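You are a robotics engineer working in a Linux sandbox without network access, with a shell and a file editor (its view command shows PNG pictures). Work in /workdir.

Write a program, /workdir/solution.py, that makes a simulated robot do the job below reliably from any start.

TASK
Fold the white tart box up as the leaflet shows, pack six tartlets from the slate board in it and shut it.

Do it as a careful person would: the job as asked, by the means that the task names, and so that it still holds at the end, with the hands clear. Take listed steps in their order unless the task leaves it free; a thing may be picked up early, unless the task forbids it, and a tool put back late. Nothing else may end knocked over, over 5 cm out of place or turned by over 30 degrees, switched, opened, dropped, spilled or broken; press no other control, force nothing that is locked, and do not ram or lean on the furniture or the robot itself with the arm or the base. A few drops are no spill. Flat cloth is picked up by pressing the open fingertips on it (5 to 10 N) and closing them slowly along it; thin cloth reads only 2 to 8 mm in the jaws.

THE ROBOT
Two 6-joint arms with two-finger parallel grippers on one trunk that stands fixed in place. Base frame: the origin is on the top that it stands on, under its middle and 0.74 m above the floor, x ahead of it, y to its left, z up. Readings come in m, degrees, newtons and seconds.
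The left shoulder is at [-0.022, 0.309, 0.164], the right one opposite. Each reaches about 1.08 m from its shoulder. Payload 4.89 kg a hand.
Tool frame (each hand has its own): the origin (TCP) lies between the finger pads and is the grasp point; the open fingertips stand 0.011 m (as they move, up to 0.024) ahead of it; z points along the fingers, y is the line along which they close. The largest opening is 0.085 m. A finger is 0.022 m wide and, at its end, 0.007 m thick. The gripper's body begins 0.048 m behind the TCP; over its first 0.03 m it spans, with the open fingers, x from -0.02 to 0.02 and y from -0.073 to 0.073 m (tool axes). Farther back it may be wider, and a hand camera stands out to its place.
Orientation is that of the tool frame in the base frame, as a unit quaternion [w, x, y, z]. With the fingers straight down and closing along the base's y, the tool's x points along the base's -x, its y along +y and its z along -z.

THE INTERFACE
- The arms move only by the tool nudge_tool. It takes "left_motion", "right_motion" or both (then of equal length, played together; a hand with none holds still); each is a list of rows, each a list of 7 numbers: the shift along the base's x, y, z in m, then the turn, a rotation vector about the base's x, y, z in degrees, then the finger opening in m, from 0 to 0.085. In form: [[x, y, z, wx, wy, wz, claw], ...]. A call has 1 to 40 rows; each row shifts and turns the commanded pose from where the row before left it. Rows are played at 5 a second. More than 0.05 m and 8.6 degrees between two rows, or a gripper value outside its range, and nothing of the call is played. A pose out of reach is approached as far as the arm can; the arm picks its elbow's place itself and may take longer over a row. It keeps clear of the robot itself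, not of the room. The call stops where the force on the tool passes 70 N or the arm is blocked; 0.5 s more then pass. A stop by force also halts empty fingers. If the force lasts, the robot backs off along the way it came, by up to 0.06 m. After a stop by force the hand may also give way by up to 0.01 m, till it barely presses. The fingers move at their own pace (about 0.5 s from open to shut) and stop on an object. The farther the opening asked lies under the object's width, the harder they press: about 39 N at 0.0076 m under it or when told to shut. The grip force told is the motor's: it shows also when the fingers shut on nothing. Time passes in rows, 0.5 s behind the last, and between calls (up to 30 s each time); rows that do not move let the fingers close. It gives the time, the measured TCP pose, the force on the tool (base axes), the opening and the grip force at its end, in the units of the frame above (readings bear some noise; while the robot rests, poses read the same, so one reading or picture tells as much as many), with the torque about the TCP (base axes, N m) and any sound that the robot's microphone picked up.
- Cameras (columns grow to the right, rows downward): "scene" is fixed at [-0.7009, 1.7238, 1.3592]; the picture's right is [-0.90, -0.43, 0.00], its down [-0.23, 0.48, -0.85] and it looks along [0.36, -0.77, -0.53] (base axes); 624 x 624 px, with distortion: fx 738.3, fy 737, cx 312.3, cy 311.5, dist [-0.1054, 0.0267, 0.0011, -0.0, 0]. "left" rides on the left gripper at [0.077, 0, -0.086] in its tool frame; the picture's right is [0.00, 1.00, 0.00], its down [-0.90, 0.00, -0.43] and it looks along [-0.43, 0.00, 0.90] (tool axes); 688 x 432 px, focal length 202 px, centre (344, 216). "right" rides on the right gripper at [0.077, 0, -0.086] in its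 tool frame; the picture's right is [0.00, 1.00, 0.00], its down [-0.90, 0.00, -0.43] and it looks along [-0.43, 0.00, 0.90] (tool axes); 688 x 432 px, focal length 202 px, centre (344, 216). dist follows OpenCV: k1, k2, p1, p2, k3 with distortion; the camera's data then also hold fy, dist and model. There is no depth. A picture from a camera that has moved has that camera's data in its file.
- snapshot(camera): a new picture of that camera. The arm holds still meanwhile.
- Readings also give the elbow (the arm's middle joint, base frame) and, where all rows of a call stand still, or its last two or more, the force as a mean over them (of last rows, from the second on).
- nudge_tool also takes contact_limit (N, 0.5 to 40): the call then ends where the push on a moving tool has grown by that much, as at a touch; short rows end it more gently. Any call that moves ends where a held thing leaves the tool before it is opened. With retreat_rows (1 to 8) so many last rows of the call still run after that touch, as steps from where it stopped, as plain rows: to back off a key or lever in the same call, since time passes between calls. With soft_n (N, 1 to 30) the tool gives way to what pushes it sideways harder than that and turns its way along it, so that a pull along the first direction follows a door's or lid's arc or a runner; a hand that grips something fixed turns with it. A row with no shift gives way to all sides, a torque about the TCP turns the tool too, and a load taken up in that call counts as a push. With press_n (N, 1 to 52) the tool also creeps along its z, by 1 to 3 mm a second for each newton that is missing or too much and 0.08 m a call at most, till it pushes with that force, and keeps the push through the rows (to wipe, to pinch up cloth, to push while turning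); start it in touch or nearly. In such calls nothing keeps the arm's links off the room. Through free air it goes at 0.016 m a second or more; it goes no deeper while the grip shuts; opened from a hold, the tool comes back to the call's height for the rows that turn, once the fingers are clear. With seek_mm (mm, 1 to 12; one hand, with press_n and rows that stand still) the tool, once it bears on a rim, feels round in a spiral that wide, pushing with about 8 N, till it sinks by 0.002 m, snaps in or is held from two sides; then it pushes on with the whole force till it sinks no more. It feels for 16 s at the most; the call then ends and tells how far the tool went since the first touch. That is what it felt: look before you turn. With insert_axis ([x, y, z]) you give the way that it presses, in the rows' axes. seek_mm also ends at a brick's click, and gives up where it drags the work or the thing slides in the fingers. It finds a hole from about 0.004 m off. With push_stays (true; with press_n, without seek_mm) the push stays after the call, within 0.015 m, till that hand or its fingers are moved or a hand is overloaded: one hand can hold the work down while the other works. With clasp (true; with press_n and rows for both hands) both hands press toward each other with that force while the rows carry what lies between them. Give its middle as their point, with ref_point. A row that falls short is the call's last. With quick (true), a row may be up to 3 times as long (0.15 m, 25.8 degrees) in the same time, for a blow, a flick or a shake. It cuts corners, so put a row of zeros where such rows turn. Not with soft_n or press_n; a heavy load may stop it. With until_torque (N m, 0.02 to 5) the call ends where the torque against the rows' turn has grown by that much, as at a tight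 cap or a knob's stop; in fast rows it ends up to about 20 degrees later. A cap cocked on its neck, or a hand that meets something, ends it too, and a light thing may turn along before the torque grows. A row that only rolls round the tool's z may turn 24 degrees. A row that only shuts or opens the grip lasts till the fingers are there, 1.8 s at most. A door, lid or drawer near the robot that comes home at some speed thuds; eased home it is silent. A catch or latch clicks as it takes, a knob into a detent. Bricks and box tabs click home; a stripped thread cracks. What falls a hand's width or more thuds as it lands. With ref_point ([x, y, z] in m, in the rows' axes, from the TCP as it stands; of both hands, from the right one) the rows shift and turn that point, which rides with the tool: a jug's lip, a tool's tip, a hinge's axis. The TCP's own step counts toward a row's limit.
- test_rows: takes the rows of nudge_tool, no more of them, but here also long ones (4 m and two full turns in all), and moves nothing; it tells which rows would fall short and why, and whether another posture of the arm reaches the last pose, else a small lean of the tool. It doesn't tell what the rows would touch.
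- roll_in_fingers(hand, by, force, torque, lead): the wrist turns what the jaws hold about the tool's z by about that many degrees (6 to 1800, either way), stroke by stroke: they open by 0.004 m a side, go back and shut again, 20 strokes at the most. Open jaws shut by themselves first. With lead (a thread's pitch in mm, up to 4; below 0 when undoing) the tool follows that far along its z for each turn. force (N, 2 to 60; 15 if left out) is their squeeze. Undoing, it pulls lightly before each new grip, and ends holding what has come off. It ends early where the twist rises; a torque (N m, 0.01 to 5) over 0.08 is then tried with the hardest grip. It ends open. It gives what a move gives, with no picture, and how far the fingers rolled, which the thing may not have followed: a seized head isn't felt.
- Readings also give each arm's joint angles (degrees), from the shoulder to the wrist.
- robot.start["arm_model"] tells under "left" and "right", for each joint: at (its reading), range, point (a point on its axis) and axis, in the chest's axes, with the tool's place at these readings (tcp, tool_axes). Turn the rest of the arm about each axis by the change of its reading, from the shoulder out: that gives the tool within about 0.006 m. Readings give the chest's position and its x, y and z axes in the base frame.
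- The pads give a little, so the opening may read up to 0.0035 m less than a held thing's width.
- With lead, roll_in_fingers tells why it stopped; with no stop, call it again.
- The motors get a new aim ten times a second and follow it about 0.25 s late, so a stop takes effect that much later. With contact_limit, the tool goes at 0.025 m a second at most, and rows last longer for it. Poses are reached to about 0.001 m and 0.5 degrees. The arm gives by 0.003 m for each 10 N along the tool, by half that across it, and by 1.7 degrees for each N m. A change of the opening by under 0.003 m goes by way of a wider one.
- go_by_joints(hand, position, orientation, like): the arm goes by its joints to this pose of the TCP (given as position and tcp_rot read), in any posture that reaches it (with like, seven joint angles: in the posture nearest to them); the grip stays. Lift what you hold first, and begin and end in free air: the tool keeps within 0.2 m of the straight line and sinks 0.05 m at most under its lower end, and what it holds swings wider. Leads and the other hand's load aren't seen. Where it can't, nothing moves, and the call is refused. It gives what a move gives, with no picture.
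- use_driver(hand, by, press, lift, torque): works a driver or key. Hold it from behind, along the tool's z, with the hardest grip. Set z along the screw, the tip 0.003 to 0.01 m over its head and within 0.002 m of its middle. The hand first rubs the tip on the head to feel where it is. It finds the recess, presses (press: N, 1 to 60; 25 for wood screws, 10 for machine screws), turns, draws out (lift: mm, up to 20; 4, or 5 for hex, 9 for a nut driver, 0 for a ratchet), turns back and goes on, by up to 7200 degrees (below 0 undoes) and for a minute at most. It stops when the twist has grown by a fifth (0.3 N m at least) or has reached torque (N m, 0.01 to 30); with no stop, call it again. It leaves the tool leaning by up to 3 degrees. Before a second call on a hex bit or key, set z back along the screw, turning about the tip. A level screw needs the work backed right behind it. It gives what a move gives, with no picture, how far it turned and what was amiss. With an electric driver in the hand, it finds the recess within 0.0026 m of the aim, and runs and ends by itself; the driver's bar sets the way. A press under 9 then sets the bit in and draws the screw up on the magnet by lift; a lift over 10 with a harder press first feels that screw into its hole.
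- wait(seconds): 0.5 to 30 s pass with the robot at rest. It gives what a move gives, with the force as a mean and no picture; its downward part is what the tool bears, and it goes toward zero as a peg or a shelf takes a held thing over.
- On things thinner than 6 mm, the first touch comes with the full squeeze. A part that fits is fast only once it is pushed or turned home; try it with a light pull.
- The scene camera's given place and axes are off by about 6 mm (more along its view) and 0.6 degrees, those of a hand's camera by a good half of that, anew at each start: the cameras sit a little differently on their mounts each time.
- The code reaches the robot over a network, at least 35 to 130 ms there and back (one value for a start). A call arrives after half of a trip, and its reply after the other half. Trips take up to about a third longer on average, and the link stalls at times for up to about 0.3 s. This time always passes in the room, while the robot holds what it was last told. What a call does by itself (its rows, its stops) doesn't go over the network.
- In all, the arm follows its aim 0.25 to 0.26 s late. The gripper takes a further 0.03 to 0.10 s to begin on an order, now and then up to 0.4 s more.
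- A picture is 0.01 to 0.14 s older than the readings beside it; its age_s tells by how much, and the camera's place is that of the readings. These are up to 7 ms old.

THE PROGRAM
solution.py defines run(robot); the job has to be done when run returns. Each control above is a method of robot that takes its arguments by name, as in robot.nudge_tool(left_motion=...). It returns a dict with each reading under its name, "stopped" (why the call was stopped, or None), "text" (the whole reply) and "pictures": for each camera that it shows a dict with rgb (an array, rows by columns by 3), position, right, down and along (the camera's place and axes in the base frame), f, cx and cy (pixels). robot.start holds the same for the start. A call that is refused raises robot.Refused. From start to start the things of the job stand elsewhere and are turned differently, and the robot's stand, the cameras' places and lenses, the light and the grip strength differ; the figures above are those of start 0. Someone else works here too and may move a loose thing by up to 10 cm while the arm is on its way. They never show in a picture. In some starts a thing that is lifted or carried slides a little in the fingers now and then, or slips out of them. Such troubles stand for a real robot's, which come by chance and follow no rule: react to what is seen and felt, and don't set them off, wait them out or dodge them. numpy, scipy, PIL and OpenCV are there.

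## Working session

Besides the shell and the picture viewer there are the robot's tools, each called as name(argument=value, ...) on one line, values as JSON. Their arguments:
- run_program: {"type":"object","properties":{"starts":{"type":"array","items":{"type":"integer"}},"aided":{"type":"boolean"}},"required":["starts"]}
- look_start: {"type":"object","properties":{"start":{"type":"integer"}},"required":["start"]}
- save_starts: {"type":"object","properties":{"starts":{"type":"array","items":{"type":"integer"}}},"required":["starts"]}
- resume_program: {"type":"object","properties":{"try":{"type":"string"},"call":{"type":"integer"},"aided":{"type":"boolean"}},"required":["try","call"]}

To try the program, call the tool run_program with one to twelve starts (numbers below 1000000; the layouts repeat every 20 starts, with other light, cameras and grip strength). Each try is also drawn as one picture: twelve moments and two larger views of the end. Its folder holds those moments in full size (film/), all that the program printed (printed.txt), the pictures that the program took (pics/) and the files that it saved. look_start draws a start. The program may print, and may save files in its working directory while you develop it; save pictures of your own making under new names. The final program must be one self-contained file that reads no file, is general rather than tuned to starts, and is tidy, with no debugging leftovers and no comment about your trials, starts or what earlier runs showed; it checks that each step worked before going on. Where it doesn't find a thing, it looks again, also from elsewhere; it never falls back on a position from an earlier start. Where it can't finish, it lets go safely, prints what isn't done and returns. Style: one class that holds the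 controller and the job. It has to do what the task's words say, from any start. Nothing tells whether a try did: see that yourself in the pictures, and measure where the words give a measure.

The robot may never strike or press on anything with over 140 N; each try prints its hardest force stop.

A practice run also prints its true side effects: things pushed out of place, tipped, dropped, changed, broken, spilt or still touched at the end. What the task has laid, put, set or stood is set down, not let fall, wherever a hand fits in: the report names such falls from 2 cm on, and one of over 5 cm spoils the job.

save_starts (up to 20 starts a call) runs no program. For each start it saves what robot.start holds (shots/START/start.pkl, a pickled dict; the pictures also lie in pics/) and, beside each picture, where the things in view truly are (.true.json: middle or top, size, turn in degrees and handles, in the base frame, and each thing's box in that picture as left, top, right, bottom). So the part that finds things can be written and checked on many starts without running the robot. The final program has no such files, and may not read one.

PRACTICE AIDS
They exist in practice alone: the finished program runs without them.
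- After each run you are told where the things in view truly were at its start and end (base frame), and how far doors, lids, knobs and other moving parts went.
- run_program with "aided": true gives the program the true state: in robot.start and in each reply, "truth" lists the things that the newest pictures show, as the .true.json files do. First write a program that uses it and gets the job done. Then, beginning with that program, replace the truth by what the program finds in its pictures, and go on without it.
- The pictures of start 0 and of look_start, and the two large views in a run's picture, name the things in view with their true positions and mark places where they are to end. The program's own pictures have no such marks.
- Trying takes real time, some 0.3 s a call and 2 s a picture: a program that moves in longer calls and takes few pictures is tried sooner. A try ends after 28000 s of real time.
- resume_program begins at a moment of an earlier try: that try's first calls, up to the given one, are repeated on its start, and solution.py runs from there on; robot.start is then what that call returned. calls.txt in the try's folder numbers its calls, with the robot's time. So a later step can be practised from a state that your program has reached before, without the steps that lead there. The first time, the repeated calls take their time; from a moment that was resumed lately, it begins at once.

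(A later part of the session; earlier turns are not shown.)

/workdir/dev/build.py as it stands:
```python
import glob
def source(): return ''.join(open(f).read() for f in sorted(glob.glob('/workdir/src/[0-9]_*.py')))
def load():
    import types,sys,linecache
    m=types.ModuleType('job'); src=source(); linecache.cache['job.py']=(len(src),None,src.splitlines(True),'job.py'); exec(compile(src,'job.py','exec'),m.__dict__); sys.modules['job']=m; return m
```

```bash
cd /workdir; grep -n "def " dev/ops.py dev/core.py | cut -c1-140; sed -n '/def raise_front/,/def wall/p' dev/ops.py | head -70
```

```text
dev/ops.py:3:def arc(out,hinge,along,r,deg,under=0):
dev/ops.py:8:    def travel(s,hand,goal,height=150):
dev/ops.py:12:    def drag_to(s,goal,uv=(30,-30),lean=(5,-8)):
dev/ops.py:20:    def edge(s,point,out,lean,roll):
dev/ops.py:24:    def catch_edge(s,hand,P,R,out,k,want=10):
dev/ops.py:37:    def fold_side(s,sg,top=140):
dev/ops.py:40:        def P(r,deg,lam,dz=0,under=0): return s.edge(arc(out,106.5+off,v,r,deg,under)+[0,0,dz],out,(sg*lam,0),roll)
dev/ops.py:49:    def slide(s,hand,goal,tip,lean,roll):
dev/ops.py:57:    def ear_pose(s,sg,end,deg,leans,roll,z=14,back_off=False):
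dev/ops.py:67:    def fold_ear(s,hand,sg,end,leans,roll,z=14,top=165):
dev/ops.py:69:        def P(deg,dz=0,b=False): return s.ear_pose(sg,end,deg,leans,roll,z,b)+[0,0,dz,0,0,0,0]
dev/ops.py:74:    def park_near(s): s.travel(NEAR,np.array([30,190,380,0,0,-90,0.]),200)
dev/ops.py:75:    def lift(s,hand,dz=60): s.move(hand,s.shifted(hand,dz=dz),step=15); s.settle(hand)
dev/ops.py:76:    def stand_back(s,roll=None):
dev/ops.py:78:    def raise_front(s,u=0):
dev/ops.py:80:        def P(r,deg,lam,dz=0,under=0): return s.edge(arc(out,81.5+off,u,r,deg,under)+[0,0,dz],out,(0,-lam),90)
dev/ops.py:88:    def roll_front(s,u=0):
dev/ops.py:90:        def T(v,z,lam=0,outer=None): return s.at((u,v,z),(0,-lam),180,0 if outer is None else (v-outer)/cs(lam)[0],-1)
dev/ops.py:91:        def go(*path,step=3): s.move(FAR,*[T(*p) for p in path],step=step,rest=2); s.tell(f'{path[-1]}',FAR,-1,k)
dev/ops.py:95:    def lock_roll(s,u=0):
dev/ops.py:102:    def wall_grip(s,tilt=0,w=0,up=0):
dev/ops.py:105:    def in_panel(s,panel,angles,point,lean,roll,opening,finger=0,twist=0):
dev/ops.py:110:    def carry(s,hand,goals):
dev/ops.py:115:    def side_grip(s,sg,tilt,BW,LID,psi,w,v=215,out=0):
dev/ops.py:118:    def raise_lid(s,sg,station):
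dev/ops.py:135:    def wing_grip(s,sg,deg,w=0,up=0):
dev/ops.py:138:    def pinch_pose(s,sg,deg,more=0,up=0):
dev/ops.py:145:    def fold_wing(s,sg):
dev/ops.py:153:    def backrest(s,w=64,out=0,back=0):
dev/ops.py:155:    def flap_grip(s,FL,w=0,out=0,lean=-10):
dev/ops.py:157:    def fold_lid_flaps(s):
dev/ops.py:168:    def tart_pose(s,xy,z,bearing,w,tilt):
dev/ops.py:170:    def pick_plan(s,xy):
dev/ops.py:171:        def room(plan):
dev/ops.py:176:    def pack(s,xy,place,spot):
dev/ops.py:178:        def P(xy,z,b,tilt,w): return s.tart_pose(xy,z+abs(tilt)/9,b,w,tilt)
dev/ops.py:179:        def grip(xy,b,tilt):
dev/ops.py:190:    def over_lid(s,BW,LID,ly,w,back=0,up=0,FL=55):
dev/ops.py:193:    def tuck_pose(s,LID,FL,r,ly):
dev/ops.py:196:    def shut(s):
dev/core.py:17:def turn(axis, degrees):
dev/core.py:22:def cs(degrees):
dev/core.py:26:def spin(xy, degrees):
dev/core.py:31:def attitude(pose):
dev/core.py:37:def tip_offset(opening, finger):
dev/core.py:42:def lean_and_roll(axes, about):
dev/core.py:50:def hand_pose(tip, lean=(0, 0), roll=0, opening=0, finger=0):
dev/core.py:57:    def __init__(self, robot, mirrored=False):
dev/core.py:63:    def face(self, mirrored):
dev/core.py:70:    def reading(self, hand, name):
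dev/core.py:73:    def measured(self, hand):
dev/core.py:81:    def force(self, hand):
dev/core.py:87:    def at(self, tip, lean=(0, 0), roll=0, opening=0, finger=0):
dev/core.py:92:    def tip(self, hand, finger=0):
dev/core.py:97:    def row(self, a, b):
dev/core.py:103:    def steps(path, step, turn_step):
dev/core.py:112:    def move(self, hand, *path, step=40, turn_step=8, rest=0, carrying=False, **options):
dev/core.py:132:    def move_both(self, paths, step=40, turn_step=8):
dev/core.py:145:    def send(self, hand, part, rows, options):
dev/core.py:148:    def shifted(self, hand, dx=0, dy=0, dz=0, opening=None):
dev/core.py:154:    def miss(self, hand):
dev/core.py:157:    def settle(self, hand):
dev/core.py:169:    def way_round(self, start, goal):
dev/core.py:184:    def travel(self, hand, goal, height=150):
dev/core.py:193:    def press(self, hand, newtons, **options):
dev/core.py:196:    def hold(self, hand, uv, lean, roll, newtons=30):
    def raise_front(s,u=0):
        out=np.array((0,-1)); off=0; k='FW WT IW RS LS RF LF'
        def P(r,deg,lam,dz=0,under=0): return s.edge(arc(out,81.5+off,u,r,deg,under)+[0,0,dz],out,(0,-lam),90)
        off,dz=s.catch_edge(FAR,P,93.5,out,k,12); r=85.3
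        s.move(FAR,P(r,0,2,dz),step=1.5,rest=1)
        s.move(FAR,*[P(rr,d,lam,dz) for rr,d,lam in((r,3,5),(r,6,9),(r-.5,9,13),(r-1,12,16),(83,15,18),(81,18,20),(78,22,20),(75,26,20))],step=1.5,rest=2); s.tell(f'pass1 off{off:.1f}',FAR,0,k)
        s.move(FAR,P(84,16,20),P(96,8,18),P(99,0,14,5),step=4); s.tell('back',FAR,0,k); off=(off-2)/2-1
        s.move(FAR,P(84,0,14,5),step=3,rest=2); s.tell('under',FAR,0,k)
        for path in(((81,7),(78.5,15)),((76.5,30),),((75,45),(75,60)),((76,75),(77,95))):
            s.move(FAR,*[P(rr,d,26) for rr,d in path],step=3,rest=2); s.tell(f'{path[-1]}',FAR,0,k)
    def roll_front(s,u=0):
        k='FW WT IW RS LS RF LF'
        def T(v,z,lam=0,outer=None): return s.at((u,v,z),(0,-lam),180,0 if outer is None else (v-outer)/cs(lam)[0],-1)
        def go(*path,step=3): s.move(FAR,*[T(*p) for p in path],step=step,rest=2); s.tell(f'{path[-1]}',FAR,-1,k)
        go((-98,75,18),step=5); go((-80,79,18),(-68,76,15),(-65,65,10),(-67,53,3),(-73,47,0),(-72,36,0))
        go((-64,47,0),(-58,53,0),step=5); go((-56,52,-5,-99)); go((-54,49,12,-97),(-52,44,12,-85)); go((-50,30,6,-83),(-46,16,0,-83),(-46,5,0,-83))
        go((-60,5,0,-83),(-68,5,0,-83),step=2); go((-74,5,0,-82),(-79,5,0,-79),step=2)
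    def lock_roll(s,u=0):
        k='FW WT IW RS LS RF LF'
        s.move(FAR,s.at((u,-79,6),(0,0),180,22),rest=1); s.tell('opened',FAR,0,k)
        s.move(FAR,s.at((u,-78,60),(0,0),180,20),s.at((u,-76,58),(0,0),180,0),step=10,rest=1); s.tell('above',FAR,0,k); s.need(FW=(85,95))
        for z in(42,36):
            s.move(FAR,s.at((u,-76,z),(0,0),180,0),step=3,rest=2); s.tell(f'press{z}',FAR,0,k)
        s.move(FAR,s.at((u,-76,60),(0,0),180,0),step=8,rest=1); s.tell('pressed',FAR,0,k); s.need(FW=(85,95))
    def wall_grip(s,tilt=0,w=0,up=0):
```

```bash
cd /workdir; for s in 1 9 14; do echo "--- $s"; awk '/catch_edge<raise_front/,/Traceback/' runs/055_start$s/calls.log | grep -v "settle\|stand_back" | cut -c1-150 | head -30; done; sed -n 157,168p dev/core.py; ls runs | tr '\n' ' '
```

```text
--- 1
281 catch_edge<raise_front:346  f[2,-191,11] F[0,0,0] w0.0  
282 catch_edge<raise_front:349  f[0,-192,0] F[0,-2,6] w0.0  
283 catch_edge<raise_front:355  f[0,-187,0] F[-1,-15,7] w0.0  
284 catch_edge<raise_front:355  f[0,-187,0] F[-1,-11,9] w0.0  
285 raise_front<fold_front:437  f[0,-186,0] F[-3,-22,11] w0.0 miss5 box[129.9, 206.1, -0.7] 
286 raise_front<fold_front:438  f[-1,-167,31] F[-9,-19,16] w0.0 miss5 IW=42 WT=9 box[130.9, 208.6, -1.4] 
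287 raise_front<fold_front:441  f[1,-194,3] F[0,0,0] w0.0 IW=18 WT=1 
288 raise_front<fold_front:443  f[-1,-176,4] F[0,-7,2] w0.0 IW=23 WT=2 
289 raise_front<fold_front:445  f[1,-156,34] F[-1,-2,-1] w0.0 IW=32 WT=9 FW=15 
290 raise_front<fold_front:445  f[0,-129,61] F[-1,-3,0] w0.0 FW=43 
291 raise_front<fold_front:445  f[0,-84,73] F[0,-2,0] w0.0 IW=28 WT=7 FW=81 
292 sweep<roll_front:450  f[0,-98,75] F[0,-1,0] w0.0 IW=24 WT=4 FW=72 
293 sweep<roll_front:450  f[1,-70,47] F[0,-2,24] w0.0 miss11 WT=12 FW=108 RS=66 RF=152 LF=152 LS=66 
294 sweep<roll_front:450  f[0,-59,53] F[0,-6,2] w0.0 IW=20 WT=8 RB=82 FW=111 RS=60 LS=60 
295 sweep<roll_front:450  f[0,-76,57] F[1,-2,4] w43.7 IW=25 RB=81 RS=57 RF=146 LF=146 LS=57 
296 sweep<roll_front:450  f[0,-67,44] F[0,-1,6] w36.8 WT=6 IW=22 FW=113 RF=150 LF=150 
297 sweep<roll_front:450  f[0,-62,11] F[0,6,10] w52.0 miss4 FW=110 WT=18 IW=67 RS=59 RF=158 LF=158 LS=59 
298 sweep<roll_front:450  f[0,-72,12] F[-3,3,9] w52.0 miss4 FW=98 IW=82 RF=154 LF=154 
299 sweep<roll_front:450  f[0,-75,13] F[-1,3,10] w49.1 miss6 FW=93 IW=87 RF=152 LF=152 
300 lock_front<fold_front:467  f[0,-75,13] F[-1,3,10] w47.5 miss6  
301 lock_front<fold_front:468  f[0,-74,59] F[1,-1,2] w0.1 IW=53 WT=8 RS=61 FW=89 RF=102 LF=102 LS=61 
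302 lock_front<fold_front:470  f[0,-70,56] F[-4,3,31] w0.1 miss15 IW=62 WT=10 FW=92 RS=65 RF=114 LF=114 LS=65 
303 lock_front<fold_front:470  f[0,-68,55] F[-6,7,42] w0.1 miss20 FW=94 RF=118 LF=118 LS=66 
304 lock_front<fold_front:471  f[2,-75,61] F[0,-1,0] w0.1 IW=52 WT=8 RS=66 FW=87 RF=96 LF=96 
305 lift<fold_front:229  f[2,-75,109] F[0,0,0] w0.1 IW=47 FW=65 RF=90 LF=91 
   locate [130.6, 207.8, -1.7] was [129.4, 204.6, -0.3]
Traceback (most recent call last):
--- 9
239 catch_edge<raise_front:346  f[0,-192,12] F[0,0,0] w0.1  
240 catch_edge<raise_front:349  f[1,-192,0] F[0,0,2] w0.1  
241 catch_edge<raise_front:355  f[1,-187,0] F[0,-14,6] w0.1  
242 raise_front<fold_front:437  f[0,-186,0] F[0,-17,8] w0.1 miss5 box[129.9, 206.8, -0.6] 
243 raise_front<fold_front:438  f[-1,-167,31] F[-4,-18,14] w0.1 miss6 IW=34 WT=16 box[130.4, 209.0, -1.1] 
244 raise_front<fold_front:441  f[0,-194,4] F[0,0,0] w0.1 IW=14 WT=5 
245 raise_front<fold_front:443  f[0,-178,4] F[1,-7,1] w0.1 IW=17 WT=6 
246 raise_front<fold_front:445  f[1,-157,35] F[0,-2,-1] w0.1 IW=25 WT=13 FW=17 
247 raise_front<fold_front:445  f[0,-129,62] F[1,-3,1] w0.1 FW=45 
248 raise_front<fold_front:445  f[0,-86,74] F[0,-2,0] w0.1 IW=21 WT=10 FW=81 
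249 sweep<roll_front:450  f[0,-99,76] F[0,-1,0] w0.1 IW=18 WT=8 FW=72 
250 sweep<roll_front:450  f[0,-71,46] F[-1,-3,24] w0.1 miss10 WT=16 FW=108 RS=66 RF=152 LF=152 box[130.6, 208.0, -1.1] 
251 sweep<roll_front:450  f[0,-60,53] F[1,-5,2] w0.1 WT=10 FW=110 RS=60 RF=150 LF=150 box[129.6, 209.3, -1.8] 
252 sweep<roll_front:450  f[1,-78,56] F[0,-1,5] w44.2 IW=20 RB=82 RS=58 RF=146 LF=146 
253 sweep<roll_front:450  f[1,-69,44] F[1,-1,7] w35.3 IW=17 FW=112 RF=150 LF=150 
254 sweep<roll_front:450  f[1,-62,12] F[-1,6,11] w41.9 miss7 WT=43 FW=116 IW=32 RS=53 RF=156 LF=156 
255 sweep<roll_front:450  f[1,-72,12] F[-1,5,10] w36.7 miss6 FW=109 WT=60 RF=160 LF=160 
256 sweep<roll_front:450  f[1,-75,13] F[1,5,13] w37.3 miss7 FW=105 WT=65 
257 lock_front<fold_front:467  f[1,-76,13] F[1,3,12] w37.3 miss6 WT=67 
258 lock_front<fold_front:468  f[0,-76,24] F[1,2,7] w37.9 miss35 WT=56 FW=103 IW=23 RS=60 RF=152 LF=152 !! (left hand): the held thing left the tool; 
259 lock_front<fold_front:468  f[1,-78,31] F[1,3,5] w37.9 miss28 WT=48 RS=69 RF=143 LF=143 !! (left hand): the held thing left the tool; the commanded
260 lock_front<fold_front:468  f[-1,-78,57] F[0,-1,0] w38.6 IW=15 WT=36 FW=82 RF=95 LF=95 
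261 lock_front<fold_front:470  f[0,-76,46] F[0,0,11] w41.6 WT=47 FW=84 RF=99 LF=100 
262 lock_front<fold_front:470  f[0,-76,41] F[1,0,12] w45.4 WT=52 IW=18 FW=83 RF=102 LF=102 
263 lock_front<fold_front:471  f[-1,-77,50] F[0,-1,4] w38.3 miss11 IW=16 WT=40 FW=85 RF=96 LF=96 box[129.9, 208.4, -2.0] !! (left hand): the held thin
264 lock_front<fold_front:471  f[-1,-76,58] F[-1,-1,0] w36.1 WT=37 FW=83 RF=95 LF=95 !! (left hand): the held thing left the tool; the commanded pose 
265 lock_front<fold_front:471  f[0,-75,61] F[1,0,0] w36.1  
266 lift<fold_front:229  f[0,-76,111] F[1,0,0] w36.1 WT=34 FW=67 
   locate [129.9, 208.4, -2.0] was [129.1, 205.3, -0.1]
Traceback (most recent call last):
--- 14
258 catch_edge<raise_front:346  f[0,-192,11] F[0,1,0] w0.0  
259 catch_edge<raise_front:349  f[1,-193,0] F[-1,-1,5] w0.0  
260 catch_edge<raise_front:355  f[0,-187,0] F[1,-13,9] w0.0  
261 raise_front<fold_front:437  f[0,-186,0] F[0,-19,10] w0.0 miss5 box[131.6, 206.4, -0.3] 
262 raise_front<fold_front:438  f[-1,-167,31] F[-5,-19,15] w0.0 miss6 IW=39 WT=12 box[132.6, 208.7, -1.0] 
263 raise_front<fold_front:441  f[1,-194,3] F[0,-1,0] w0.0 IW=17 WT=3 
264 raise_front<fold_front:443  f[0,-176,3] F[0,-5,1] w0.0 IW=20 WT=4 
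265 raise_front<fold_front:445  f[1,-157,34] F[-1,-2,-1] w0.0 IW=28 WT=10 FW=16 
266 raise_front<fold_front:445  f[1,-127,61] F[1,-3,0] w0.0 FW=45 
267 raise_front<fold_front:445  f[1,-85,73] F[1,-2,1] w0.0 IW=25 WT=8 FW=81 
268 sweep<roll_front:450  f[0,-98,74] F[0,-1,1] w0.0 IW=21 WT=6 FW=72 
269 sweep<roll_front:450  f[1,-71,46] F[-2,-3,25] w0.0 miss10 WT=13 FW=108 RS=65 RF=153 LF=152 LS=65 
270 sweep<roll_front:450  f[1,-60,52] F[0,-5,2] w0.0 IW=18 WT=8 FW=112 RS=59 RF=151 LF=150 LS=59 box[131.8, 209.8, -2.1] 
271 sweep<roll_front:450  f[0,-77,56] F[-1,-1,3] w44.2 IW=22 RB=84 RS=56 RF=147 LF=147 LS=56 
272 sweep<roll_front:450  f[2,-68,43] F[0,-2,7] w35.5 IW=19 FW=114 RF=152 LF=151 
273 sweep<roll_front:450  f[1,-60,12] F[1,6,11] w45.8 miss7 WT=36 FW=117 IW=39 RS=52 RF=156 LF=156 LS=52 
274 sweep<roll_front:450  f[2,-71,12] F[0,6,13] w33.2 miss7 WT=41 RF=158 LF=157 
275 sweep<roll_front:450  f[2,-74,12] F[-1,5,13] w31.3 miss8 IW=37 
276 lock_front<fold_front:467  f[1,-75,12] F[0,4,14] w30.1 miss7 RF=156 LF=156 box[131.8, 208.8, -2.1] 
277 lock_front<fold_front:468  f[1,-76,58] F[0,-1,1] w0.1 IW=19 WT=21 FW=92 RS=58 RF=104 LF=104 LS=57 
278 lock_front<fold_front:470  f[1,-74,45] F[0,-1,10] w0.1 WT=24 FW=103 RS=61 RF=125 LF=124 LS=60 
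279 lock_front<fold_front:470  f[1,-72,45] F[-3,2,19] w0.1 miss9 FW=106 RF=137 LF=136 
280 lock_front<fold_front:471  f[0,-76,59] F[-1,-1,1] w0.1 WT=21 FW=91 RF=101 LF=101 
281 lift<fold_front:229  f[1,-76,110] F[0,0,0] w0.1 FW=68 RF=91 LF=92 
   locate [131.9, 208.7, -2.1] was [131.1, 204.7, 0.1]
Traceback (most recent call last):

002_start18 003_start11 004_start11 005_start11 006_start11 007_start11 008_start11 009_start4 010_start11 011_start11 012_start11 013_start11 014_start15 014_start5 014_start7 014_start9 015_start11 016_start11 017_start17 018_start17 019_start17 020_start13 021_start13 022_start13 023_start13 024_start13 025_start13 026_start13 027_start13 028_start13 029_start13 030_start13 031_start13 032_start13 033_start13 034_start13 035_start13 036_start13 037_start13 038_start13 039_start13 040_start13 041_start13 042_start13 043_start13 044_start13 045_start13 046_start13 047_start13 048_start13 049_start13 050_start13 051_start13 052_start13 053_start1 053_start3 053_start5 053_start9 054_start18 054_start4 055_start1 055_start11 055_start14 055_start19 055_start3 055_start5 055_start7 055_start9 
```

```bash
cd /workdir; for r in 027 028 029 030 031; do echo "--- $r"; grep -n "pass1" -B5 -A22 runs/${r}_start13/printed.txt | cut -c1-170 | tail -30; done 2>/dev/null | tail -75
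```

```text
--- 027
1-9:gripped [109.0, 9.1, 21.7] F[-0.2, 0.0, 0.1] w3.0 RS=80 [104.1, 196.8, -0.6] 
2-10:slid [109.2, 10.6, 22.2] F[0.1, 0.1, 0.1] w3.4 RS=80 [126.7, 172.7, 16.0] 
3-12:letgo [109.6, 11.5, 71.9] F[-0.4, 0.2, -0.3] w29.9 RS=79 [126.7, 172.7, 16.0] 
4-29:edge dz-2.5 r42.2 [-161.3, 14.7, -0.1] F[-10.9, 1.6, 3.6] w0.0 LS=0 LF=0 LB=0 [127.6, 173.2, 15.9] 
5:31:pass1 off1.7 [-148.9, 15.7, 23.9] F[-16.0, 3.0, 5.3] w0.0 LS=36 LF=0 LB=0 [130.6, 174.6, 15.4] 
6-32:back [-166.5, 13.6, 3.2] F[-0.0, 0.2, 0.4] w0.0 LS=14 LF=0 LB=0 [130.6, 174.6, 15.4] 
7-33:under [-155.2, 13.8, 2.4] F[-2.2, 0.1, 2.8] w0.0 LS=14 LF=0 LB=0 [130.6, 174.6, 15.4] 
8-34:40 [-145.1, 14.2, 22.6] F[-9.9, -0.2, -3.0] w0.0 LS=43 LF=-4 LB=0 [130.6, 174.6, 15.4] 
9-35:top [-89.3, 13.2, 21.8] F[-2.8, 0.1, 5.7] w0.0 LS=135 LF=-1 LB=-1 [133.8, 175.2, 14.4] 
10-36:free [-133.9, 14.4, 71.5] F[0.7, 0.4, -0.4] w0.0 LS=72 LF=-1 LB=-1 [133.4, 175.2, 14.4] 
11-== sides at call 36
12-42:ear90 [-104.8, 114.8, 12.0] F[-21.0, 33.1, 20.8] w46.9 LS=105 LB=43 [137.0, 170.6, 15.0] tilt3
13-43:eartop [-94.2, 71.4, 12.0] F[0.6, 2.3, 3.9] w27.7 LS=88 LB=85 [154.2, 150.6, 18.9] 
14-44:earfree [-103.9, 115.4, 63.8] F[0.6, -0.7, -0.8] w43.3 LS=72 LB=42 [154.0, 150.8, 18.8] 
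15-== LB at call 51
16-54:gripped [109.5, -9.0, 20.6] F[-0.2, 0.0, 0.2] w2.6 RS=80 [151.6, 151.0, 18.8] 
17-55:slid [109.7, -10.8, 21.2] F[-0.3, -0.3, -0.0] w3.2 RS=80 [109.2, 202.6, -9.5] 
18-57:letgo [109.4, -9.2, 71.2] F[-0.3, -0.2, -0.9] w30.1 RS=79 [109.2, 202.6, -9.5] 
19-== held at call 65
20-73:ear90 [103.0, 96.7, 9.4] F[0.6, 1.8, 1.2] w47.5 RS=92 RB=92 [106.1, 199.9, -7.9] 
21-74:eartop [96.7, 63.9, 11.5] F[-0.1, 0.8, 0.0] w25.0 RS=76 RB=146 [106.1, 200.1, -7.7] 
22-75:earfree [105.5, 105.8, 64.9] F[-0.2, 0.2, -0.9] w41.0 RS=73 RB=78 [106.1, 200.1, -7.7] 
23-== RB at call 75
24-79:ear90 [-103.9, -90.8, 11.4] F[-0.4, -0.7, 0.2] w44.8 LS=79 LF=91 [106.4, 200.0, -7.5] 
25-80:eartop [-96.6, -57.8, 11.3] F[-0.3, -0.3, -0.0] w23.7 LS=83 LF=146 [107.6, 200.8, -8.1] 
26-81:earfree [-106.8, -100.7, 66.5] F[-0.2, -1.0, 0.5] w39.1 LS=74 LF=78 [107.6, 200.8, -8.1] 
27-== LF at call 88
--- 028
24-102:gripped [109.5, 0.0, 19.6] F[-0.1, 0.1, 0.5] w2.9 RS=80 [111.0, 204.3, -9.9] 
25-103:slid [109.5, -0.4, 19.6] F[0.2, 0.3, -0.1] w2.9 RS=80 [129.9, 205.0, 0.0] 
26-105:letgo [109.1, 1.0, 71.3] F[0.5, -0.6, 0.2] w30.3 RS=79 [129.9, 205.0, 0.0] 
27-== P3 at call 111
28-119:edge dz-1.0 r92.5 [-1.7, -186.4, 0.0] F[-1.1, -8.6, 5.6] w0.0 FW=0 WT=0 IW=-0 RS=79 RF=88 LF=85 [130.6, 205.6, -0.3] 
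29:121:pass1 off2.8 [-0.8, -170.2, 39.9] F[-0.1, -0.2, 0.1] w0.0 FW=0 WT=-0 IW=-0 RS=79 RF=88 LF=85 [130.9, 206.8, -0.6] 
30-122:back [-1.0, -194.0, 2.8] F[-2.3, 2.0, 6.1] w0.0 FW=0 WT=-0 IW=-0 RS=79 RF=88 LF=85 [130.9, 206.6, -0.8] 
31-123:35 [-1.3, -158.4, 44.7] F[0.2, 0.0, -0.2] w0.0 FW=0 WT=-0 IW=-0 RS=79 RF=88 LF=85 [130.9, 206.3, -0.7] 
32-124:90 [-1.4, -94.6, 80.2] F[0.0, 0.1, -0.0] w0.0 FW=0 WT=-0 IW=-0 RS=79 LS=80 RF=88 LF=85 [131.2, 206.4, -0.8] 
33-== raised at call 124
34-125:wt(15, 30) [-0.4, -74.5, 77.3] F[0.1, -0.1, -0.1] w0.0 FW=0 WT=-0 IW=-0 RS=79 LS=80 RF=88 LF=85 [131.2, 206.4, -0.8] 
35-126:wt(45, 60) [-1.3, -59.6, 65.3] F[-0.3, -0.1, -0.4] w0.0 FW=0 WT=-0 IW=-0 RS=79 LS=80 RF=88 LF=85 [131.2, 206.4, -0.8] 
36-127:wt(75,) [-0.9, -55.5, 56.5] F[-0.2, -0.4, -0.4] w0.0 FW=0 WT=-0 IW=-0 RS=79 LS=80 RF=88 LF=85 [131.2, 206.2, -0.6] 
37-128:turned [-1.4, -49.8, 56.6] F[0.6, 0.4, 0.0] w0.0 FW=0 WT=-0 IW=-0 RS=79 LS=80 RF=88 LF=85 [131.2, 206.2, -0.6] 
38-129:iw0 [-1.0, -44.5, 47.8] F[0.1, -0.1, -0.1] w45.8 FW=0 WT=-0 IW=-0 RS=79 LS=80 RF=88 LF=85 [131.2, 206.2, -0.6] 
39-130:iw(20, 3) [-1.9, -45.6, 37.0] F[0.1, 0.1, 0.1] w38.7 FW=0 WT=-0 IW=-0 RS=79 LS=80 RF=88 LF=85 [131.2, 206.2, -0.6] 
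40-131:iw(40, 0) [-1.9, -50.4, 28.3] F[0.1, -0.0, 0.1] w31.8 FW=0 WT=-0 IW=-0 RS=79 LS=80 RF=88 LF=85 [131.2, 206.0, -0.6] 
41-132:iw(60, 0) [-1.1, -57.4, 21.5] F[-0.2, -0.3, 0.3] w23.9 FW=0 WT=-0 IW=-0 RS=79 LS=80 RF=88 LF=85 [131.2, 206.0, -0.6] 
42-133:iw(80, 0) [-1.8, -66.4, 17.4] F[-0.4, 0.0, -0.2] w14.5 FW=0 WT=-0 IW=-0 RS=79 LS=80 RF=88 LF=85 [131.2, 206.0, -0.6] 
43-134:iw(90, -1) [-1.1, -70.9, 16.7] F[0.2, 0.1, 0.1] w9.3 FW=0 WT=-0 IW=-0 RS=79 LS=80 RF=88 LF=85 [131.2, 206.0, -0.6] 
44-135:open [-1.1, -75.5, 17.4] F[0.2, 0.1, 0.1] w29.9 FW=0 WT=-0 IW=-0 RS=79 LS=80 RF=88 LF=85 [131.2, 206.0, -0.6] 
45-== rolled at call 135
--- 029
--- 030
--- 031
1-7:edge dz-2.5 r92.5 [-2.2, -187.8, -0.1] F[-3.0, -10.7, 8.5] w0.2 FW=0 WT=0 IW=0 RS=79 RF=87 LF=86 [131.1, 204.6, -0.8] 
2:9:pass1 off3.6 [-2.2, -162.8, 27.1] F[0.0, -3.2, -0.5] w0.2 FW=10 WT=10 IW=32 RS=79 RF=87 LF=86 [131.9, 206.9, -1.4] 
3-10:back [-1.4, -192.9, 4.1] F[-1.4, 2.0, 10.5] w0.2 FW=7 WT=6 IW=23 RS=79 RF=87 LF=86 [131.9, 206.6, -1.4] 
4-11:under [-1.8, -177.4, 4.1] F[-0.5, -9.1, 18.0] w0.2 FW=7 WT=6 IW=23 RS=79 RF=87 LF=86 [131.9, 206.6, -1.4] 
5-12:(78.5, 15) [-2.3, -167.2, 16.5] F[0.4, -1.4, -0.6] w0.2 FW=9 WT=7 IW=24 RS=79 RF=87 LF=86 [132.1, 206.4, -1.3] 
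6-13:(76.5, 30) [-1.0, -158.0, 34.6] F[0.4, -1.7, -1.4] w0.2 FW=18 WT=9 IW=28 RS=79 RF=87 LF=86 [132.1, 206.4, -1.3] 
7-14:(75, 60) [-1.5, -128.7, 60.3] F[-0.1, -3.1, -0.0] w0.2 FW=47 WT=10 IW=28 RS=79 RF=87 LF=86 [131.9, 206.4, -1.3] 
8-15:(77, 95) [-1.0, -84.6, 73.9] F[0.8, -1.6, 1.1] w0.2 FW=83 WT=8 IW=25 RS=79 LS=80 RF=88 LF=88 [131.8, 206.2, -1.5] 
9-== raised at call 15
10-16:wt(30,) [-1.1, -76.9, 73.6] F[0.2, -2.3, 0.5] w0.2 FW=91 WT=8 IW=24 RS=79 LS=80 RF=93 LF=93 [131.8, 206.2, -1.5] 
11-17:wt(45, 60) [-1.4, -63.8, 65.6] F[0.8, -2.3, 6.1] w0.2 FW=95 WT=17 IW=39 RS=78 LS=78 RF=118 LF=118 [131.8, 206.0, -1.5] 
12-18:wt(75,) [-1.2, -59.3, 58.6] F[-0.2, -0.9, 6.4] w0.2 FW=95 WT=30 IW=43 RS=78 LS=77 RF=120 LF=117 [131.8, 206.0, -1.5] 
13-19:turned [-0.6, -49.9, 59.3] F[2.2, -1.5, 4.3] w0.2 FW=95 WT=30 IW=42 RS=78 LS=76 RF=118 LF=112 [131.8, 206.0, -1.5] 
14-20:iw0 [-1.3, -41.8, 53.9] F[0.9, 3.5, 11.7] w48.8 FW=94 WT=32 IW=49 RS=78 LS=78 RF=111 LF=110 [131.8, 205.8, -1.6] 
15-21:iw(20, 3) [-1.4, -40.0, 47.4] F[-0.8, 7.1, 15.3] w44.6 FW=92 WT=32 IW=61 RS=81 LS=81 RF=110 LF=109 [131.8, 205.8, -1.6] 
16-22:iw(40, 0) [-1.3, -41.7, 45.1] F[-2.4, 4.6, 30.3] w41.2 FW=92 WT=26 IW=72 RS=82 LS=82 RF=109 LF=108 [131.8, 205.6, -1.4] 
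17-23:iw(60, 0) [-1.5, -58.1, 25.7] F[0.3, 0.8, 9.6] w25.8 FW=90 WT=36 IW=108 RS=85 LS=85 RF=91 LF=90 [131.8, 205.6, -1.4] 
18-24:iw(80, 0) [-1.5, -65.6, 20.7] F[0.6, 1.9, 7.4] w18.1 FW=90 WT=40 IW=120 RS=87 LS=87 RF=90 LF=90 [131.8, 205.6, -1.4] 
19-25:iw(90, -1) [-1.4, -69.5, 19.7] F[-0.4, 1.5, 4.9] w14.3 FW=90 WT=45 IW=123 RS=87 LS=87 RF=90 LF=90 [131.8, 205.6, -1.4] 
20-26:open [-1.5, -75.9, 21.5] F[-0.1, 1.8, 2.1] w30.9 FW=89 WT=36 IW=115 RS=87 LS=87 RF=90 LF=90 [131.8, 205.4, -1.4] 
21-== rolled at call 26
```

```bash
cd /workdir; for r in 032 033 034 035 036 037 038 039; do echo "--- $r $(wc -l < runs/${r}_start13/printed.txt) $(grep -c 'pass1' runs/${r}_start13/printed.txt)  $(grep -h -m1 'calls' runs/${r}_start13/calls.txt | cut -c1-60)"; done; grep -l "pressed" runs/*/printed.txt; grep -h -B22 "pressed" $(grep -l "pressed" runs/*/printed.txt | tail -1) | cut -c1-150
```

```text
--- 032 75 3  
--- 033 4 0  
--- 034 18 0  
--- 035 17 0  
--- 036 23 0  
--- 037 47 2  
--- 038 44 0  
--- 039 39 2  
runs/037_start13/printed.txt
runs/039_start13/printed.txt
1:(-98, 75, 18) [-1.9, -98.9, 74.6] F[0.1, -1.0, 0.0] w0.2 FW=74 WT=5 IW=21 RS=79 LS=80 RF=87 LF=86 [131.8, 206.2, -1.5] 
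2:(-72, 36, 0) [-1.6, -68.4, 44.8] F[-0.6, 4.4, 20.3] w0.2 FW=86 WT=81 IW=41 RS=88 LS=88 RF=89 LF=89 [131.8, 206.0, -1.6] 
3:(-58, 53, 0) [-0.9, -58.5, 53.1] F[-0.8, -1.3, 2.6] w0.2 FW=89 WT=60 IW=26 RS=85 LS=86 RF=93 LF=93 [131.8, 205.8, -1.6] 
4:(-56, 52, -5, -99) [-1.9, -55.2, 53.5] F[-0.2, 0.3, 3.1] w44.3 FW=83 WT=63 IW=30 RS=84 LS=84 RF=88 LF=88 [131.8, 205.8, -1.6] 
5:(-52, 44, 12, -85) [-1.4, -52.5, 45.4] F[-0.2, -0.4, 3.6] w34.1 FW=88 WT=67 IW=35 RS=86 LS=86 RF=94 LF=93 [131.8, 205.8, -1.6] 
6:(-46, 5, 0, -83) [-1.2, -45.5, 5.4] F[0.2, -0.1, 2.9] w38.4 FW=89 WT=95 IW=42 RS=90 LS=90 RF=92 LF=92 [131.8, 205.8, -1.6] 
7:(-68, 5, 0, -83) [-1.5, -64.4, 4.3] F[0.6, 2.9, 0.2] w19.8 FW=89 WT=81 IW=85 RS=88 LS=88 RF=90 LF=90 [131.8, 205.4, -1.3] 
8:(-79, 5, 0, -79) [-1.4, -74.7, 4.6] F[-0.6, -0.9, 0.1] w9.3 FW=90 WT=71 IW=109 RS=88 LS=88 RF=90 LF=90 [131.8, 205.4, -1.3] 
9:opened [-1.1, -78.7, 6.0] F[-0.4, -0.3, 0.1] w21.7 FW=90 WT=74 IW=105 RS=88 LS=88 RF=90 LF=90 [131.8, 205.4, -1.3] 
10:above [-1.2, -75.1, 58.0] F[0.0, -0.7, -0.9] w0.1 FW=90 WT=75 IW=104 RS=88 LS=88 RF=90 LF=90 [131.8, 205.4, -1.4] 
   .. 11 heard: click, click
11:press42 [-1.3, -74.3, 48.1] F[-1.0, -1.3, 14.0] w0.1 FW=90 WT=81 IW=98 RS=89 LS=89 RF=91 LF=91 [131.8, 205.2, -1.6] 
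12:press36 [-1.5, -73.8, 47.0] F[-4.6, -0.3, 27.0] w0.1 FW=91 WT=90 IW=89 RS=89 LS=89 RF=90 LF=90 [131.8, 205.2, -1.6] 
13:pressed [-1.5, -76.3, 59.5] F[-0.4, 0.4, -0.7] w0.1 FW=89 WT=91 IW=88 RS=89 LS=89 RF=90 LF=90 [131.8, 205.2, -1.6] 
```

View /workdir/runs/055_start1/film.png

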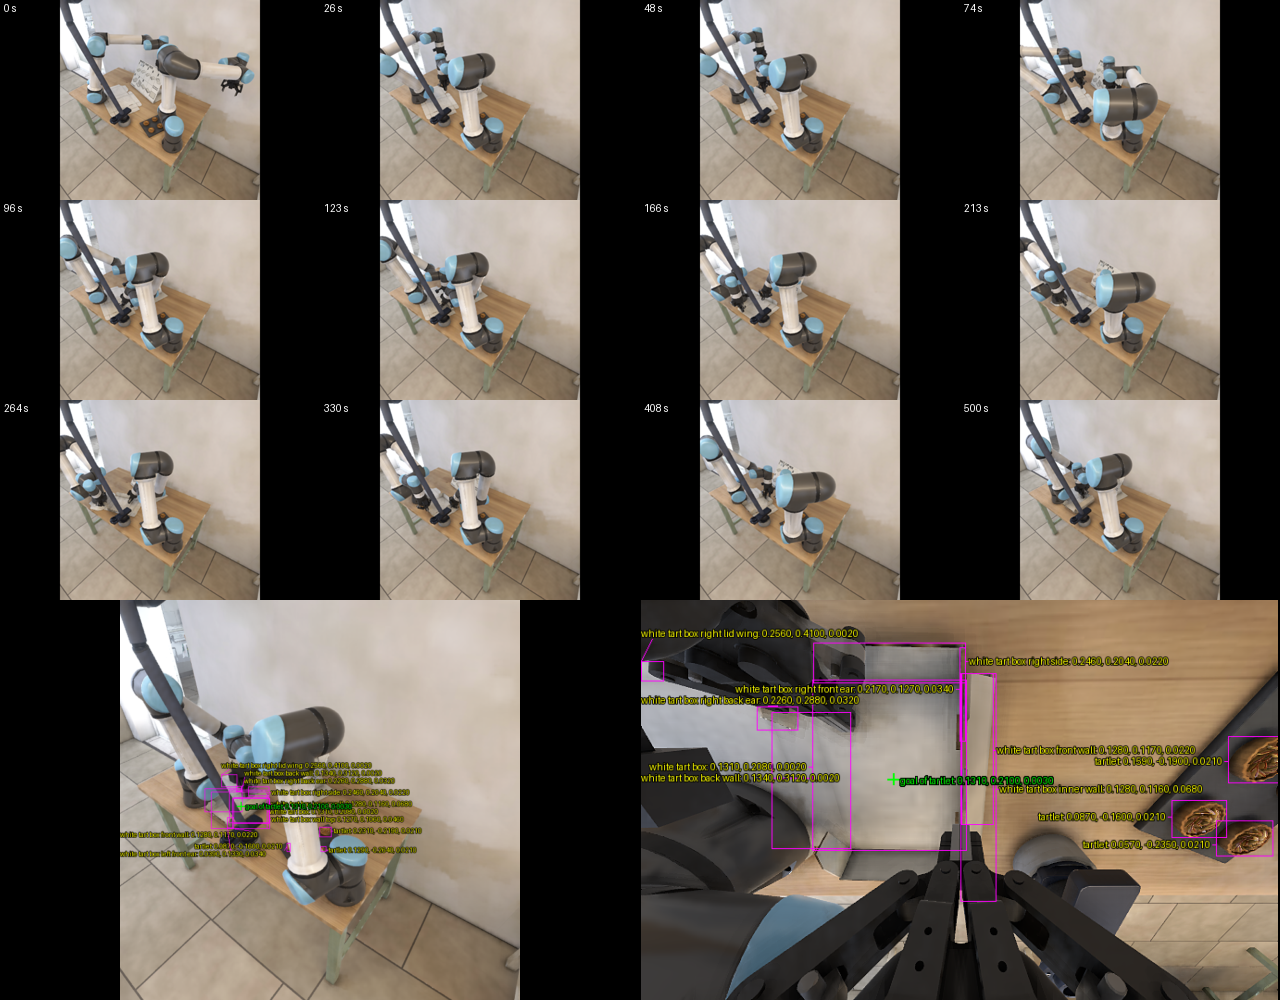

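```bash
cd /workdir; for s in 7 19; do echo "--- $s"; awk '/== 6 /,/Traceback/' runs/055_start$s/calls.log | grep -v "stand_back\|<slide\|slide<" | grep -v "settle.*w[0-9.]* *$" | cut -c1-150 | tail -22; done; echo --- 5;  awk '/== 3 /,/Traceback/' runs/055_start5/calls.log | grep -v "settle\|stand_back" | cut -c1-150 | tail -12
```

```text
--- 7
173 travel<fold_ear:252  n[136,94,90] F[0,0,0] w0.0  
176 travel<fold_ear:255  n[136,92,73] F[0,0,0] w0.0  
179 travel<touch_down:252  f[71,-103,91] F[1,0,1] w0.1  
182 travel<touch_down:255  f[70,-105,15] F[0,0,2] w0.1  
183 touch_down<hold:272  f[70,-105,6] F[0,0,2] w0.1 miss9  !! (left hand): the force on the tool changed by as much as was asked; the c
184 hold<fold_ear:277  f[70,-106,5] F[-2,-2,15] w0.1  
   locate [110.3, 205.0, -10.3] was [110.3, 205.0, -10.3]
187 fold_ear:421  n[135,93,13] F[0,1,0] w0.0  
188 fold_ear:422  n[102,95,9] F[0,1,0] w47.3 RB=90 RS=82 
189 fold_ear:423  n[100,60,13] F[0,0,0] w18.4 RB=156 RS=80 box[109.0, 204.8, -9.8]t1 
190 fold_ear:424  n[97,101,76] F[1,0,1] w28.4 RB=84 RS=74 
   locate [109.0, 204.8, -9.8] was [110.3, 205.0, -10.3]
== 7 folding in the third ear (from call 192, 310.7 s)
193 travel<fold_ear:252  n[-137,-91,87] F[0,-1,0] w0.0 LF=1 
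196 travel<fold_ear:255  n[-136,-88,73] F[0,1,0] w0.0  
   locate [109.0, 204.8, -9.8] was [109.0, 204.8, -9.8]
201 fold_ear:421  n[-143,-93,24] F[-30,2,31] w0.0 miss12 FW=2 LS=45 box[113.0, 204.1, -9.8]t2 
202 fold_ear:422  n[-102,-94,14] F[-2,-5,4] w48.8 LF=-2 FW=-0 LS=53 box[140.0, 196.0, -7.0] 
203 fold_ear:423  n[-100,-54,13] F[0,0,0] w29.0 LF=1 LS=56 box[160.5, 201.4, -17.7] 
204 fold_ear:424  n[-99,-100,78] F[1,0,0] w26.1 LS=72 
   locate [160.4, 200.9, -17.5] was [109.0, 204.8, -9.8]
Traceback (most recent call last):
--- 19
174 travel<fold_ear:252  n[136,93,89] F[0,0,0] w0.0  
175 travel<fold_ear:255  n[136,93,75] F[-1,0,0] w0.0  
176 travel<touch_down:252  f[68,-102,92] F[0,0,1] w0.0 miss4  
179 travel<touch_down:255  f[71,-104,13] F[0,0,0] w0.0  
182 touch_down<hold:272  f[69,-106,7] F[0,0,1] w0.0 miss10  !! (right hand): the force on the tool changed by as much as was asked; the 
183 hold<fold_ear:277  f[69,-106,5] F[-2,-3,15] w0.0  
   locate [111.0, 205.8, -9.8] was [111.0, 205.8, -9.8]
186 fold_ear:421  n[137,93,15] F[0,1,-1] w0.0  
187 fold_ear:422  n[103,94,12] F[0,1,1] w48.0 RB=93 RS=81 
188 fold_ear:423  n[101,59,14] F[0,0,0] w17.2 RB=158 
189 fold_ear:424  n[98,101,77] F[0,0,0] w27.5 RB=85 RS=74 
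   locate [110.7, 205.7, -9.6] was [111.0, 205.8, -9.8]
== 7 folding in the third ear (from call 191, 302.5 s)
192 travel<fold_ear:252  n[-136,-90,88] F[0,0,0] w0.0 LF=1 
193 travel<fold_ear:255  n[-136,-90,76] F[0,0,-1] w0.0  
   locate [110.9, 205.6, -9.6] was [110.7, 205.7, -9.6]
198 fold_ear:421  n[-143,-91,21] F[-26,-1,22] w0.0 miss10 LF=-0 FW=2 LS=37 box[114.9, 205.3, -9.6]t2 
199 fold_ear:422  n[-104,-92,13] F[-2,-4,3] w50.6 FW=-0 LS=52 box[142.1, 197.9, -8.7] 
200 fold_ear:423  n[-101,-55,14] F[-3,-5,3] w22.8 LF=5 LS=35 box[160.1, 202.9, -18.0] 
201 fold_ear:424  n[-100,-100,77] F[0,1,0] w26.0 LF=1 LS=61 box[142.0, 194.1, -9.2] 
   locate [142.0, 194.1, -9.2] was [110.9, 205.6, -9.6]
Traceback (most recent call last):
--- 5
   locate [118.6, 195.6, -36.5] was [118.6, 195.6, -36.5]
77 catch_edge<fold_side:346  n[170,9,11] F[0,0,0] w0.0  
78 catch_edge<fold_side:349  n[169,10,0] F[-2,0,6] w0.0  
79 catch_edge<fold_side:355  n[162,10,0] F[8,0,3] w0.0  
80 fold_side:377  n[151,12,26] F[15,3,6] w0.0 miss7 RS=38 box[117.8, 196.8, -35.9] 
81 fold_side:379  n[167,10,2] F[0,0,0] w0.0 RS=16 
82 fold_side:382  n[157,10,3] F[5,1,0] w0.0  
83 fold_side:384  n[145,10,23] F[7,1,1] w0.0 RS=47 
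84 fold_side:385  n[106,12,35] F[42,6,28] w0.0 miss20 RS=105 box[115.6, 198.0, -35.7] 
85 fold_side:387  n[131,9,112] F[0,0,0] w0.0 RS=58 
   locate [115.6, 198.0, -35.7] was [118.6, 195.6, -36.5]
Traceback (most recent call last):
```

```bash
cd /workdir; cat dev/dry2.py dev/model.py; cat solution.py
```

```text
import sys; sys.path.insert(0,'/workdir/dev')
from an import *
import build,inspect
job=build.load()
SH={'base':'base','front':'FW','top':'WT','inner':'IW','back':'BW','lid':'LID','flap':'FL','right side':'RS','left side':'LS','right front ear':'RF','left front ear':'LF','right back ear':'RB','left back ear':'LB','right wing':'RW','left wing':'LW'}
class Dry(job.TartBoxJob):
    def __init__(s,box,mirrored=False):
        s.mirrored=mirrored; s.mirror=np.ones(3); s.arm={NEAR:'left',FAR:'right'}; s.reply={'stopped':None}; s.log=[]; s.box=np.array(box,float); s.folds=dict.fromkeys(job.PANELS,0.); s.heard=''
        s.aim={NEAR:job.NEAR_PARK.copy(),FAR:np.array([170,130,190,0,0,90,0.])}; s.now=dict(s.aim); s.stage=''; s.temp={}; s.tarts=[np.array(t,float) for t in[(216,-138),(140,-152),(231,-216),(63,-167),(155,-231),(78,-246)]]
        model.LEAFSIDE=-1 if mirrored else 1
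    def measured(s,h): return s.now[h].copy()
    def opening(s,h): return 8
    def force(s,h): return np.array([10.,10,3])
    def check(s,*a): pass
    def locate(s,*a,**k): pass
    def confirm(s,name,a,*r): s.folds[name]=a
    def view(s,h): pass
    def calibrate(s,v): pass
    def find_tartlets(s): return s.tarts
    def pack_one(s,p,*a): super().pack_one(p,*a); s.tarts=[t for t in s.tarts if t is not p]
    def touch_down(s,h,p,l,r): s.travel(h,s.at((*p,14),l,r),110); s.move(h,s.at((*p,4),l,r))
    def catch_edge(s,hand,pose,w,out,push): s.move(hand,job.raised(pose(w+7,0,2),-1)); return 0,-1
    def panel_pose(s,panel,folds,*a,**k):
        p=super().panel_pose(panel,folds,*a,**k); s.temp[tuple(np.round(p,3))]=({**s.folds,**folds},s.box.copy()); return p
    def send(s,poses,options):
        fn=[f.function for f in inspect.stack(0)[2:9] if f.function not in('move','play','<module>','<lambda>','run','settle','dry','go')][::-1]
        n=len(next(iter(poses.values())))
        for i in range(1,n):
            for h,p in poses.items(): s.now[h]=p[i]
            key=[s.temp[k] for h in poses if (k:=tuple(np.round(s.now[h],3))) in s.temp]
            if i%2==0 or i==n-1 or key: s.log.append((s.stage+':'+'/'.join(fn[1:3]),list(poses),dict(s.now),key[0] if key else None))
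        s.calls=getattr(s,'calls',0)+1; s.time=getattr(s,'time',0)+n*.2+.4
def margins(log):
    out={}
    for name,hands,now,state in log:
        S={h:sph(h,now[h]) for h in now}; m={}
        for h in hands:
            if S[h] is None: m[h,'ik']=-999
            else: m.update({(h,k):v for k,v in S[h][1].items()})
        if all(S.values()):
            m[hands[0],'NF']=model.gap(S[NEAR][0],S[FAR][0])[0]*1e3-8
            if state:
                C=card.cloud(state[1],{SH[k]:v for k,v in state[0].items()},['BW','LID','FL','LW','RW']); X=np.vstack(list(C.values()))[::3]/1000
                for h in now:
                    P,r,I=S[h][0]; k=I<8; m[h,'armcard']=(np.linalg.norm(P[k][:,None]-X[None],axis=2)-r[k][:,None]).min()*1e3
                m['card','mast']=model.mastgap((X,0*X[:,0],0*X[:,0]))[0]*1e3+10
        for k,v in m.items():
            if v<out.get((name,*k),(999,))[0]: out[(name,*k)]=(round(v),np.round(now.get(k[0],now[FAR])).astype(int).tolist())
    return out
def go(box,mirrored,first=1,last=99,limit=5):
    s=Dry(box,mirrored)
    for i,(name,step) in enumerate(s.steps()):
        if first<=i<=last: s.stage=str(i); step()
    for k,v in margins(s.log).items():
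        if v[0]<limit: print(' ',*k,*v)
    print(box,mirrored,s.calls,'calls',round(s.time),'s'); return s
if __name__=='__main__':
    go((66,167,-11),False,limit=0); go((33,199,12),True,limit=0)
from lib import *
RANGE=np.array([[-170,170],[-95,112],[2,164],[-66,273],[-170,170],[-175,175]],float)
MIR=np.diag([1.,-1,1])
def ik(side,p,R,flip=1):
    """side +1 left, -1 right. returns q (6, deg), key points dict or None"""
    if side<0: p=MIR@p; R=MIR@R@MIR
    b=np.array([0.06,0.42,0.164]); a=R[:,2]; w=p-0.242*a; d=w-b; rho=np.hypot(d[0],d[1])
    if rho<0.135: return None
    phi=np.arctan2(d[1],d[0])+np.arcsin(0.134/rho)
    f=np.array([np.cos(phi),np.sin(phi),0]); n=np.array([-f[1],f[0],0])
    e=np.cross(a,n)
    if np.linalg.norm(e)<1e-6: return None
    e=flip*unit(e); w1=w-0.1*e
    r,h=(w1-b)@f,w1[2]-b[2]; L=np.hypot(r,h)
    c3=(L*L-0.425**2-0.392**2)/(2*0.425*0.392)
    if abs(c3)>1: return None
    q3=np.arccos(c3); q2=np.arctan2(r,h)-np.arctan2(0.392*np.sin(q3),0.425+0.392*np.cos(q3))
    q4=np.degrees(q2+q3-np.arctan2(e@f,e[2]))+90; q4=(q4+76)%360-76
    q5=180-np.degrees(np.arctan2(a@np.cross(n,e),a@n)); q5=(q5+180)%360-180
    q6=np.degrees(np.arctan2(-R[:,0]@np.cross(-a,e),-R[:,0]@e))
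    q=np.array([-np.degrees(phi),np.degrees(q2),np.degrees(q3),q4,q5,q6])
    S=b-0.138*n; E=S+0.425*(np.sin(q2)*f+np.cos(q2)*EZ)
    caps=[(b*[1,1,0]+[0,0,0.03],b+[0,0,0.02],0.07),(b,S-0.01*n,0.06),(S,E,0.055),(E-0.01*n,E+0.131*n,0.06),
          (E+0.131*n,w1+0.127*n,0.042),(w1+0.145*n,w1,0.042),(w1-0.015*e,w,0.042),(w-0.015*a,p-0.11*a,0.04)]
    if side<0: caps=[(MIR@x,MIR@y,r) for x,y,r in caps]
    return q,caps
def handcaps(p,R,w):
    t=tipdepth(w); T=lambda x,y,z: p+R@np.array([x,y,z])
    out=[]
    ky=0.054+0.015*w/0.085; kz=-0.067-0.018*(w/0.085)**1.3
    for s in(1,-1):
        out+=[(T(0,s*(w/2+0.004),t-0.009),T(0,s*(w/2+0.006),t-0.04),0.0095),(T(0,s*(w/2+0.021),t-0.052),T(0,s*(ky-0.004),kz),0.013)]
    out+=[(T(0,0,-0.07),T(0,0,-0.1),0.03),(T(0.083,0,-0.1),T(0.04,0,-0.12),0.018),(T(-0.04,0,-0.095),T(-0.04,0,-0.115),0.018)]
    return out
def spheres(caps):
    P=[];Rr=[];I=[]
    for i,(x,y,r) in enumerate(caps):
        k=max(2,int(np.linalg.norm(y-x)/(0.7*r))+2)
        P.append(np.linspace(x,y,k));Rr+= [r]*k; I+=[i]*k
    return np.vstack(P),np.array(Rr),np.array(I)
def gap(A,B):
    D=np.linalg.norm(A[0][:,None]-B[0][None],axis=2)-A[1][:,None]-B[1][None]
    i,j=np.unravel_index(D.argmin(),D.shape); return D[i,j],A[2][i],B[2][j]
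def mastgap(S):
    P,r,I=S; rr=np.hypot(P[:,0],P[:,1])
    g1=np.hypot(np.maximum(rr-0.06,0),np.maximum(P[:,2]-0.105,0))-r
    g2=np.hypot(P[:,0]+0.24*np.maximum(P[:,2]-0.1,0),P[:,1])-0.028-r
    g=np.minimum(g1,g2); i=g.argmin(); return g[i],I[i]
def leafgap(S):
    P,r,I=S; G=[]
    for sg,x0,ymax in((1,0.284+0.1*np.clip(P[:,1]-0.134,-0.2,0.06),0.44),(-1,-0.072+0*P[:,1],0.24),(-1,-0.088+0*P[:,1],0.36)):
        n=unit([-0.91*sg,0,0.42]); d=P.copy(); d[:,0]-=x0; up=d@unit([0.42*sg,0,0.91]); side=np.maximum(P[:,1]-ymax,0)
        if LEAFSIDE*sg<0: continue
        G.append(np.sqrt(np.maximum(d@n,0)**2+np.maximum(up-0.29,0)**2+side**2)+np.minimum(d@n,0)*(up<0.29)*(side==0)-r)
    g=np.min(G,0); i=g.argmin(); return g[i],I[i]
LEAFSIDE=0
def margins(near=None,far=None):
    out={};SS={}
    for nm,s,pose in(('N',1,near),('F',-1,far)):
        if pose is None: continue
        res=ik(s,pose[0],pose[1])
        if res is None: out[nm]='NOIK'; continue
        q,caps=res; hc=handcaps(*pose[:3]); SS[nm]=spheres(caps+hc)
        own=gap(spheres(caps[5:]+hc),spheres(caps[:3])); m=mastgap(SS[nm]); l=leafgap(SS[nm])
        lim=np.minimum(q-RANGE[:,0],RANGE[:,1]-q)
        out[nm]=f"q{np.round(q).astype(int).tolist()}{'!' if lim.min()<3 else ''} own {own[0]*1e3:.0f}({own[1]+5},{own[2]}) mast {m[0]*1e3:.0f}({m[1]}) leaf {l[0]*1e3:.0f}({l[1]})"
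    if len(SS)==2: g=gap(SS['N'],SS['F']); out['NF']=f"{g[0]*1e3:.0f}({g[1]},{g[2]})"
    return ' '.join(f'{k}:{v}' for k,v in out.items())
def bp(c,yaw):
    B=rot(EZ,yaw); c=np.array([*c,0.])
    def wp(tip,R,w,f=0):
        Rw=B@R; return (c+B@(np.array(tip,float)/1000)-Rw@np.array([0,f*w/2,tipdepth(w)]),Rw,w)
    return wp
import sys; sys.path.insert(0,'/workdir/dev')
from harness import *
def run(robot): Aided(robot).go()
```

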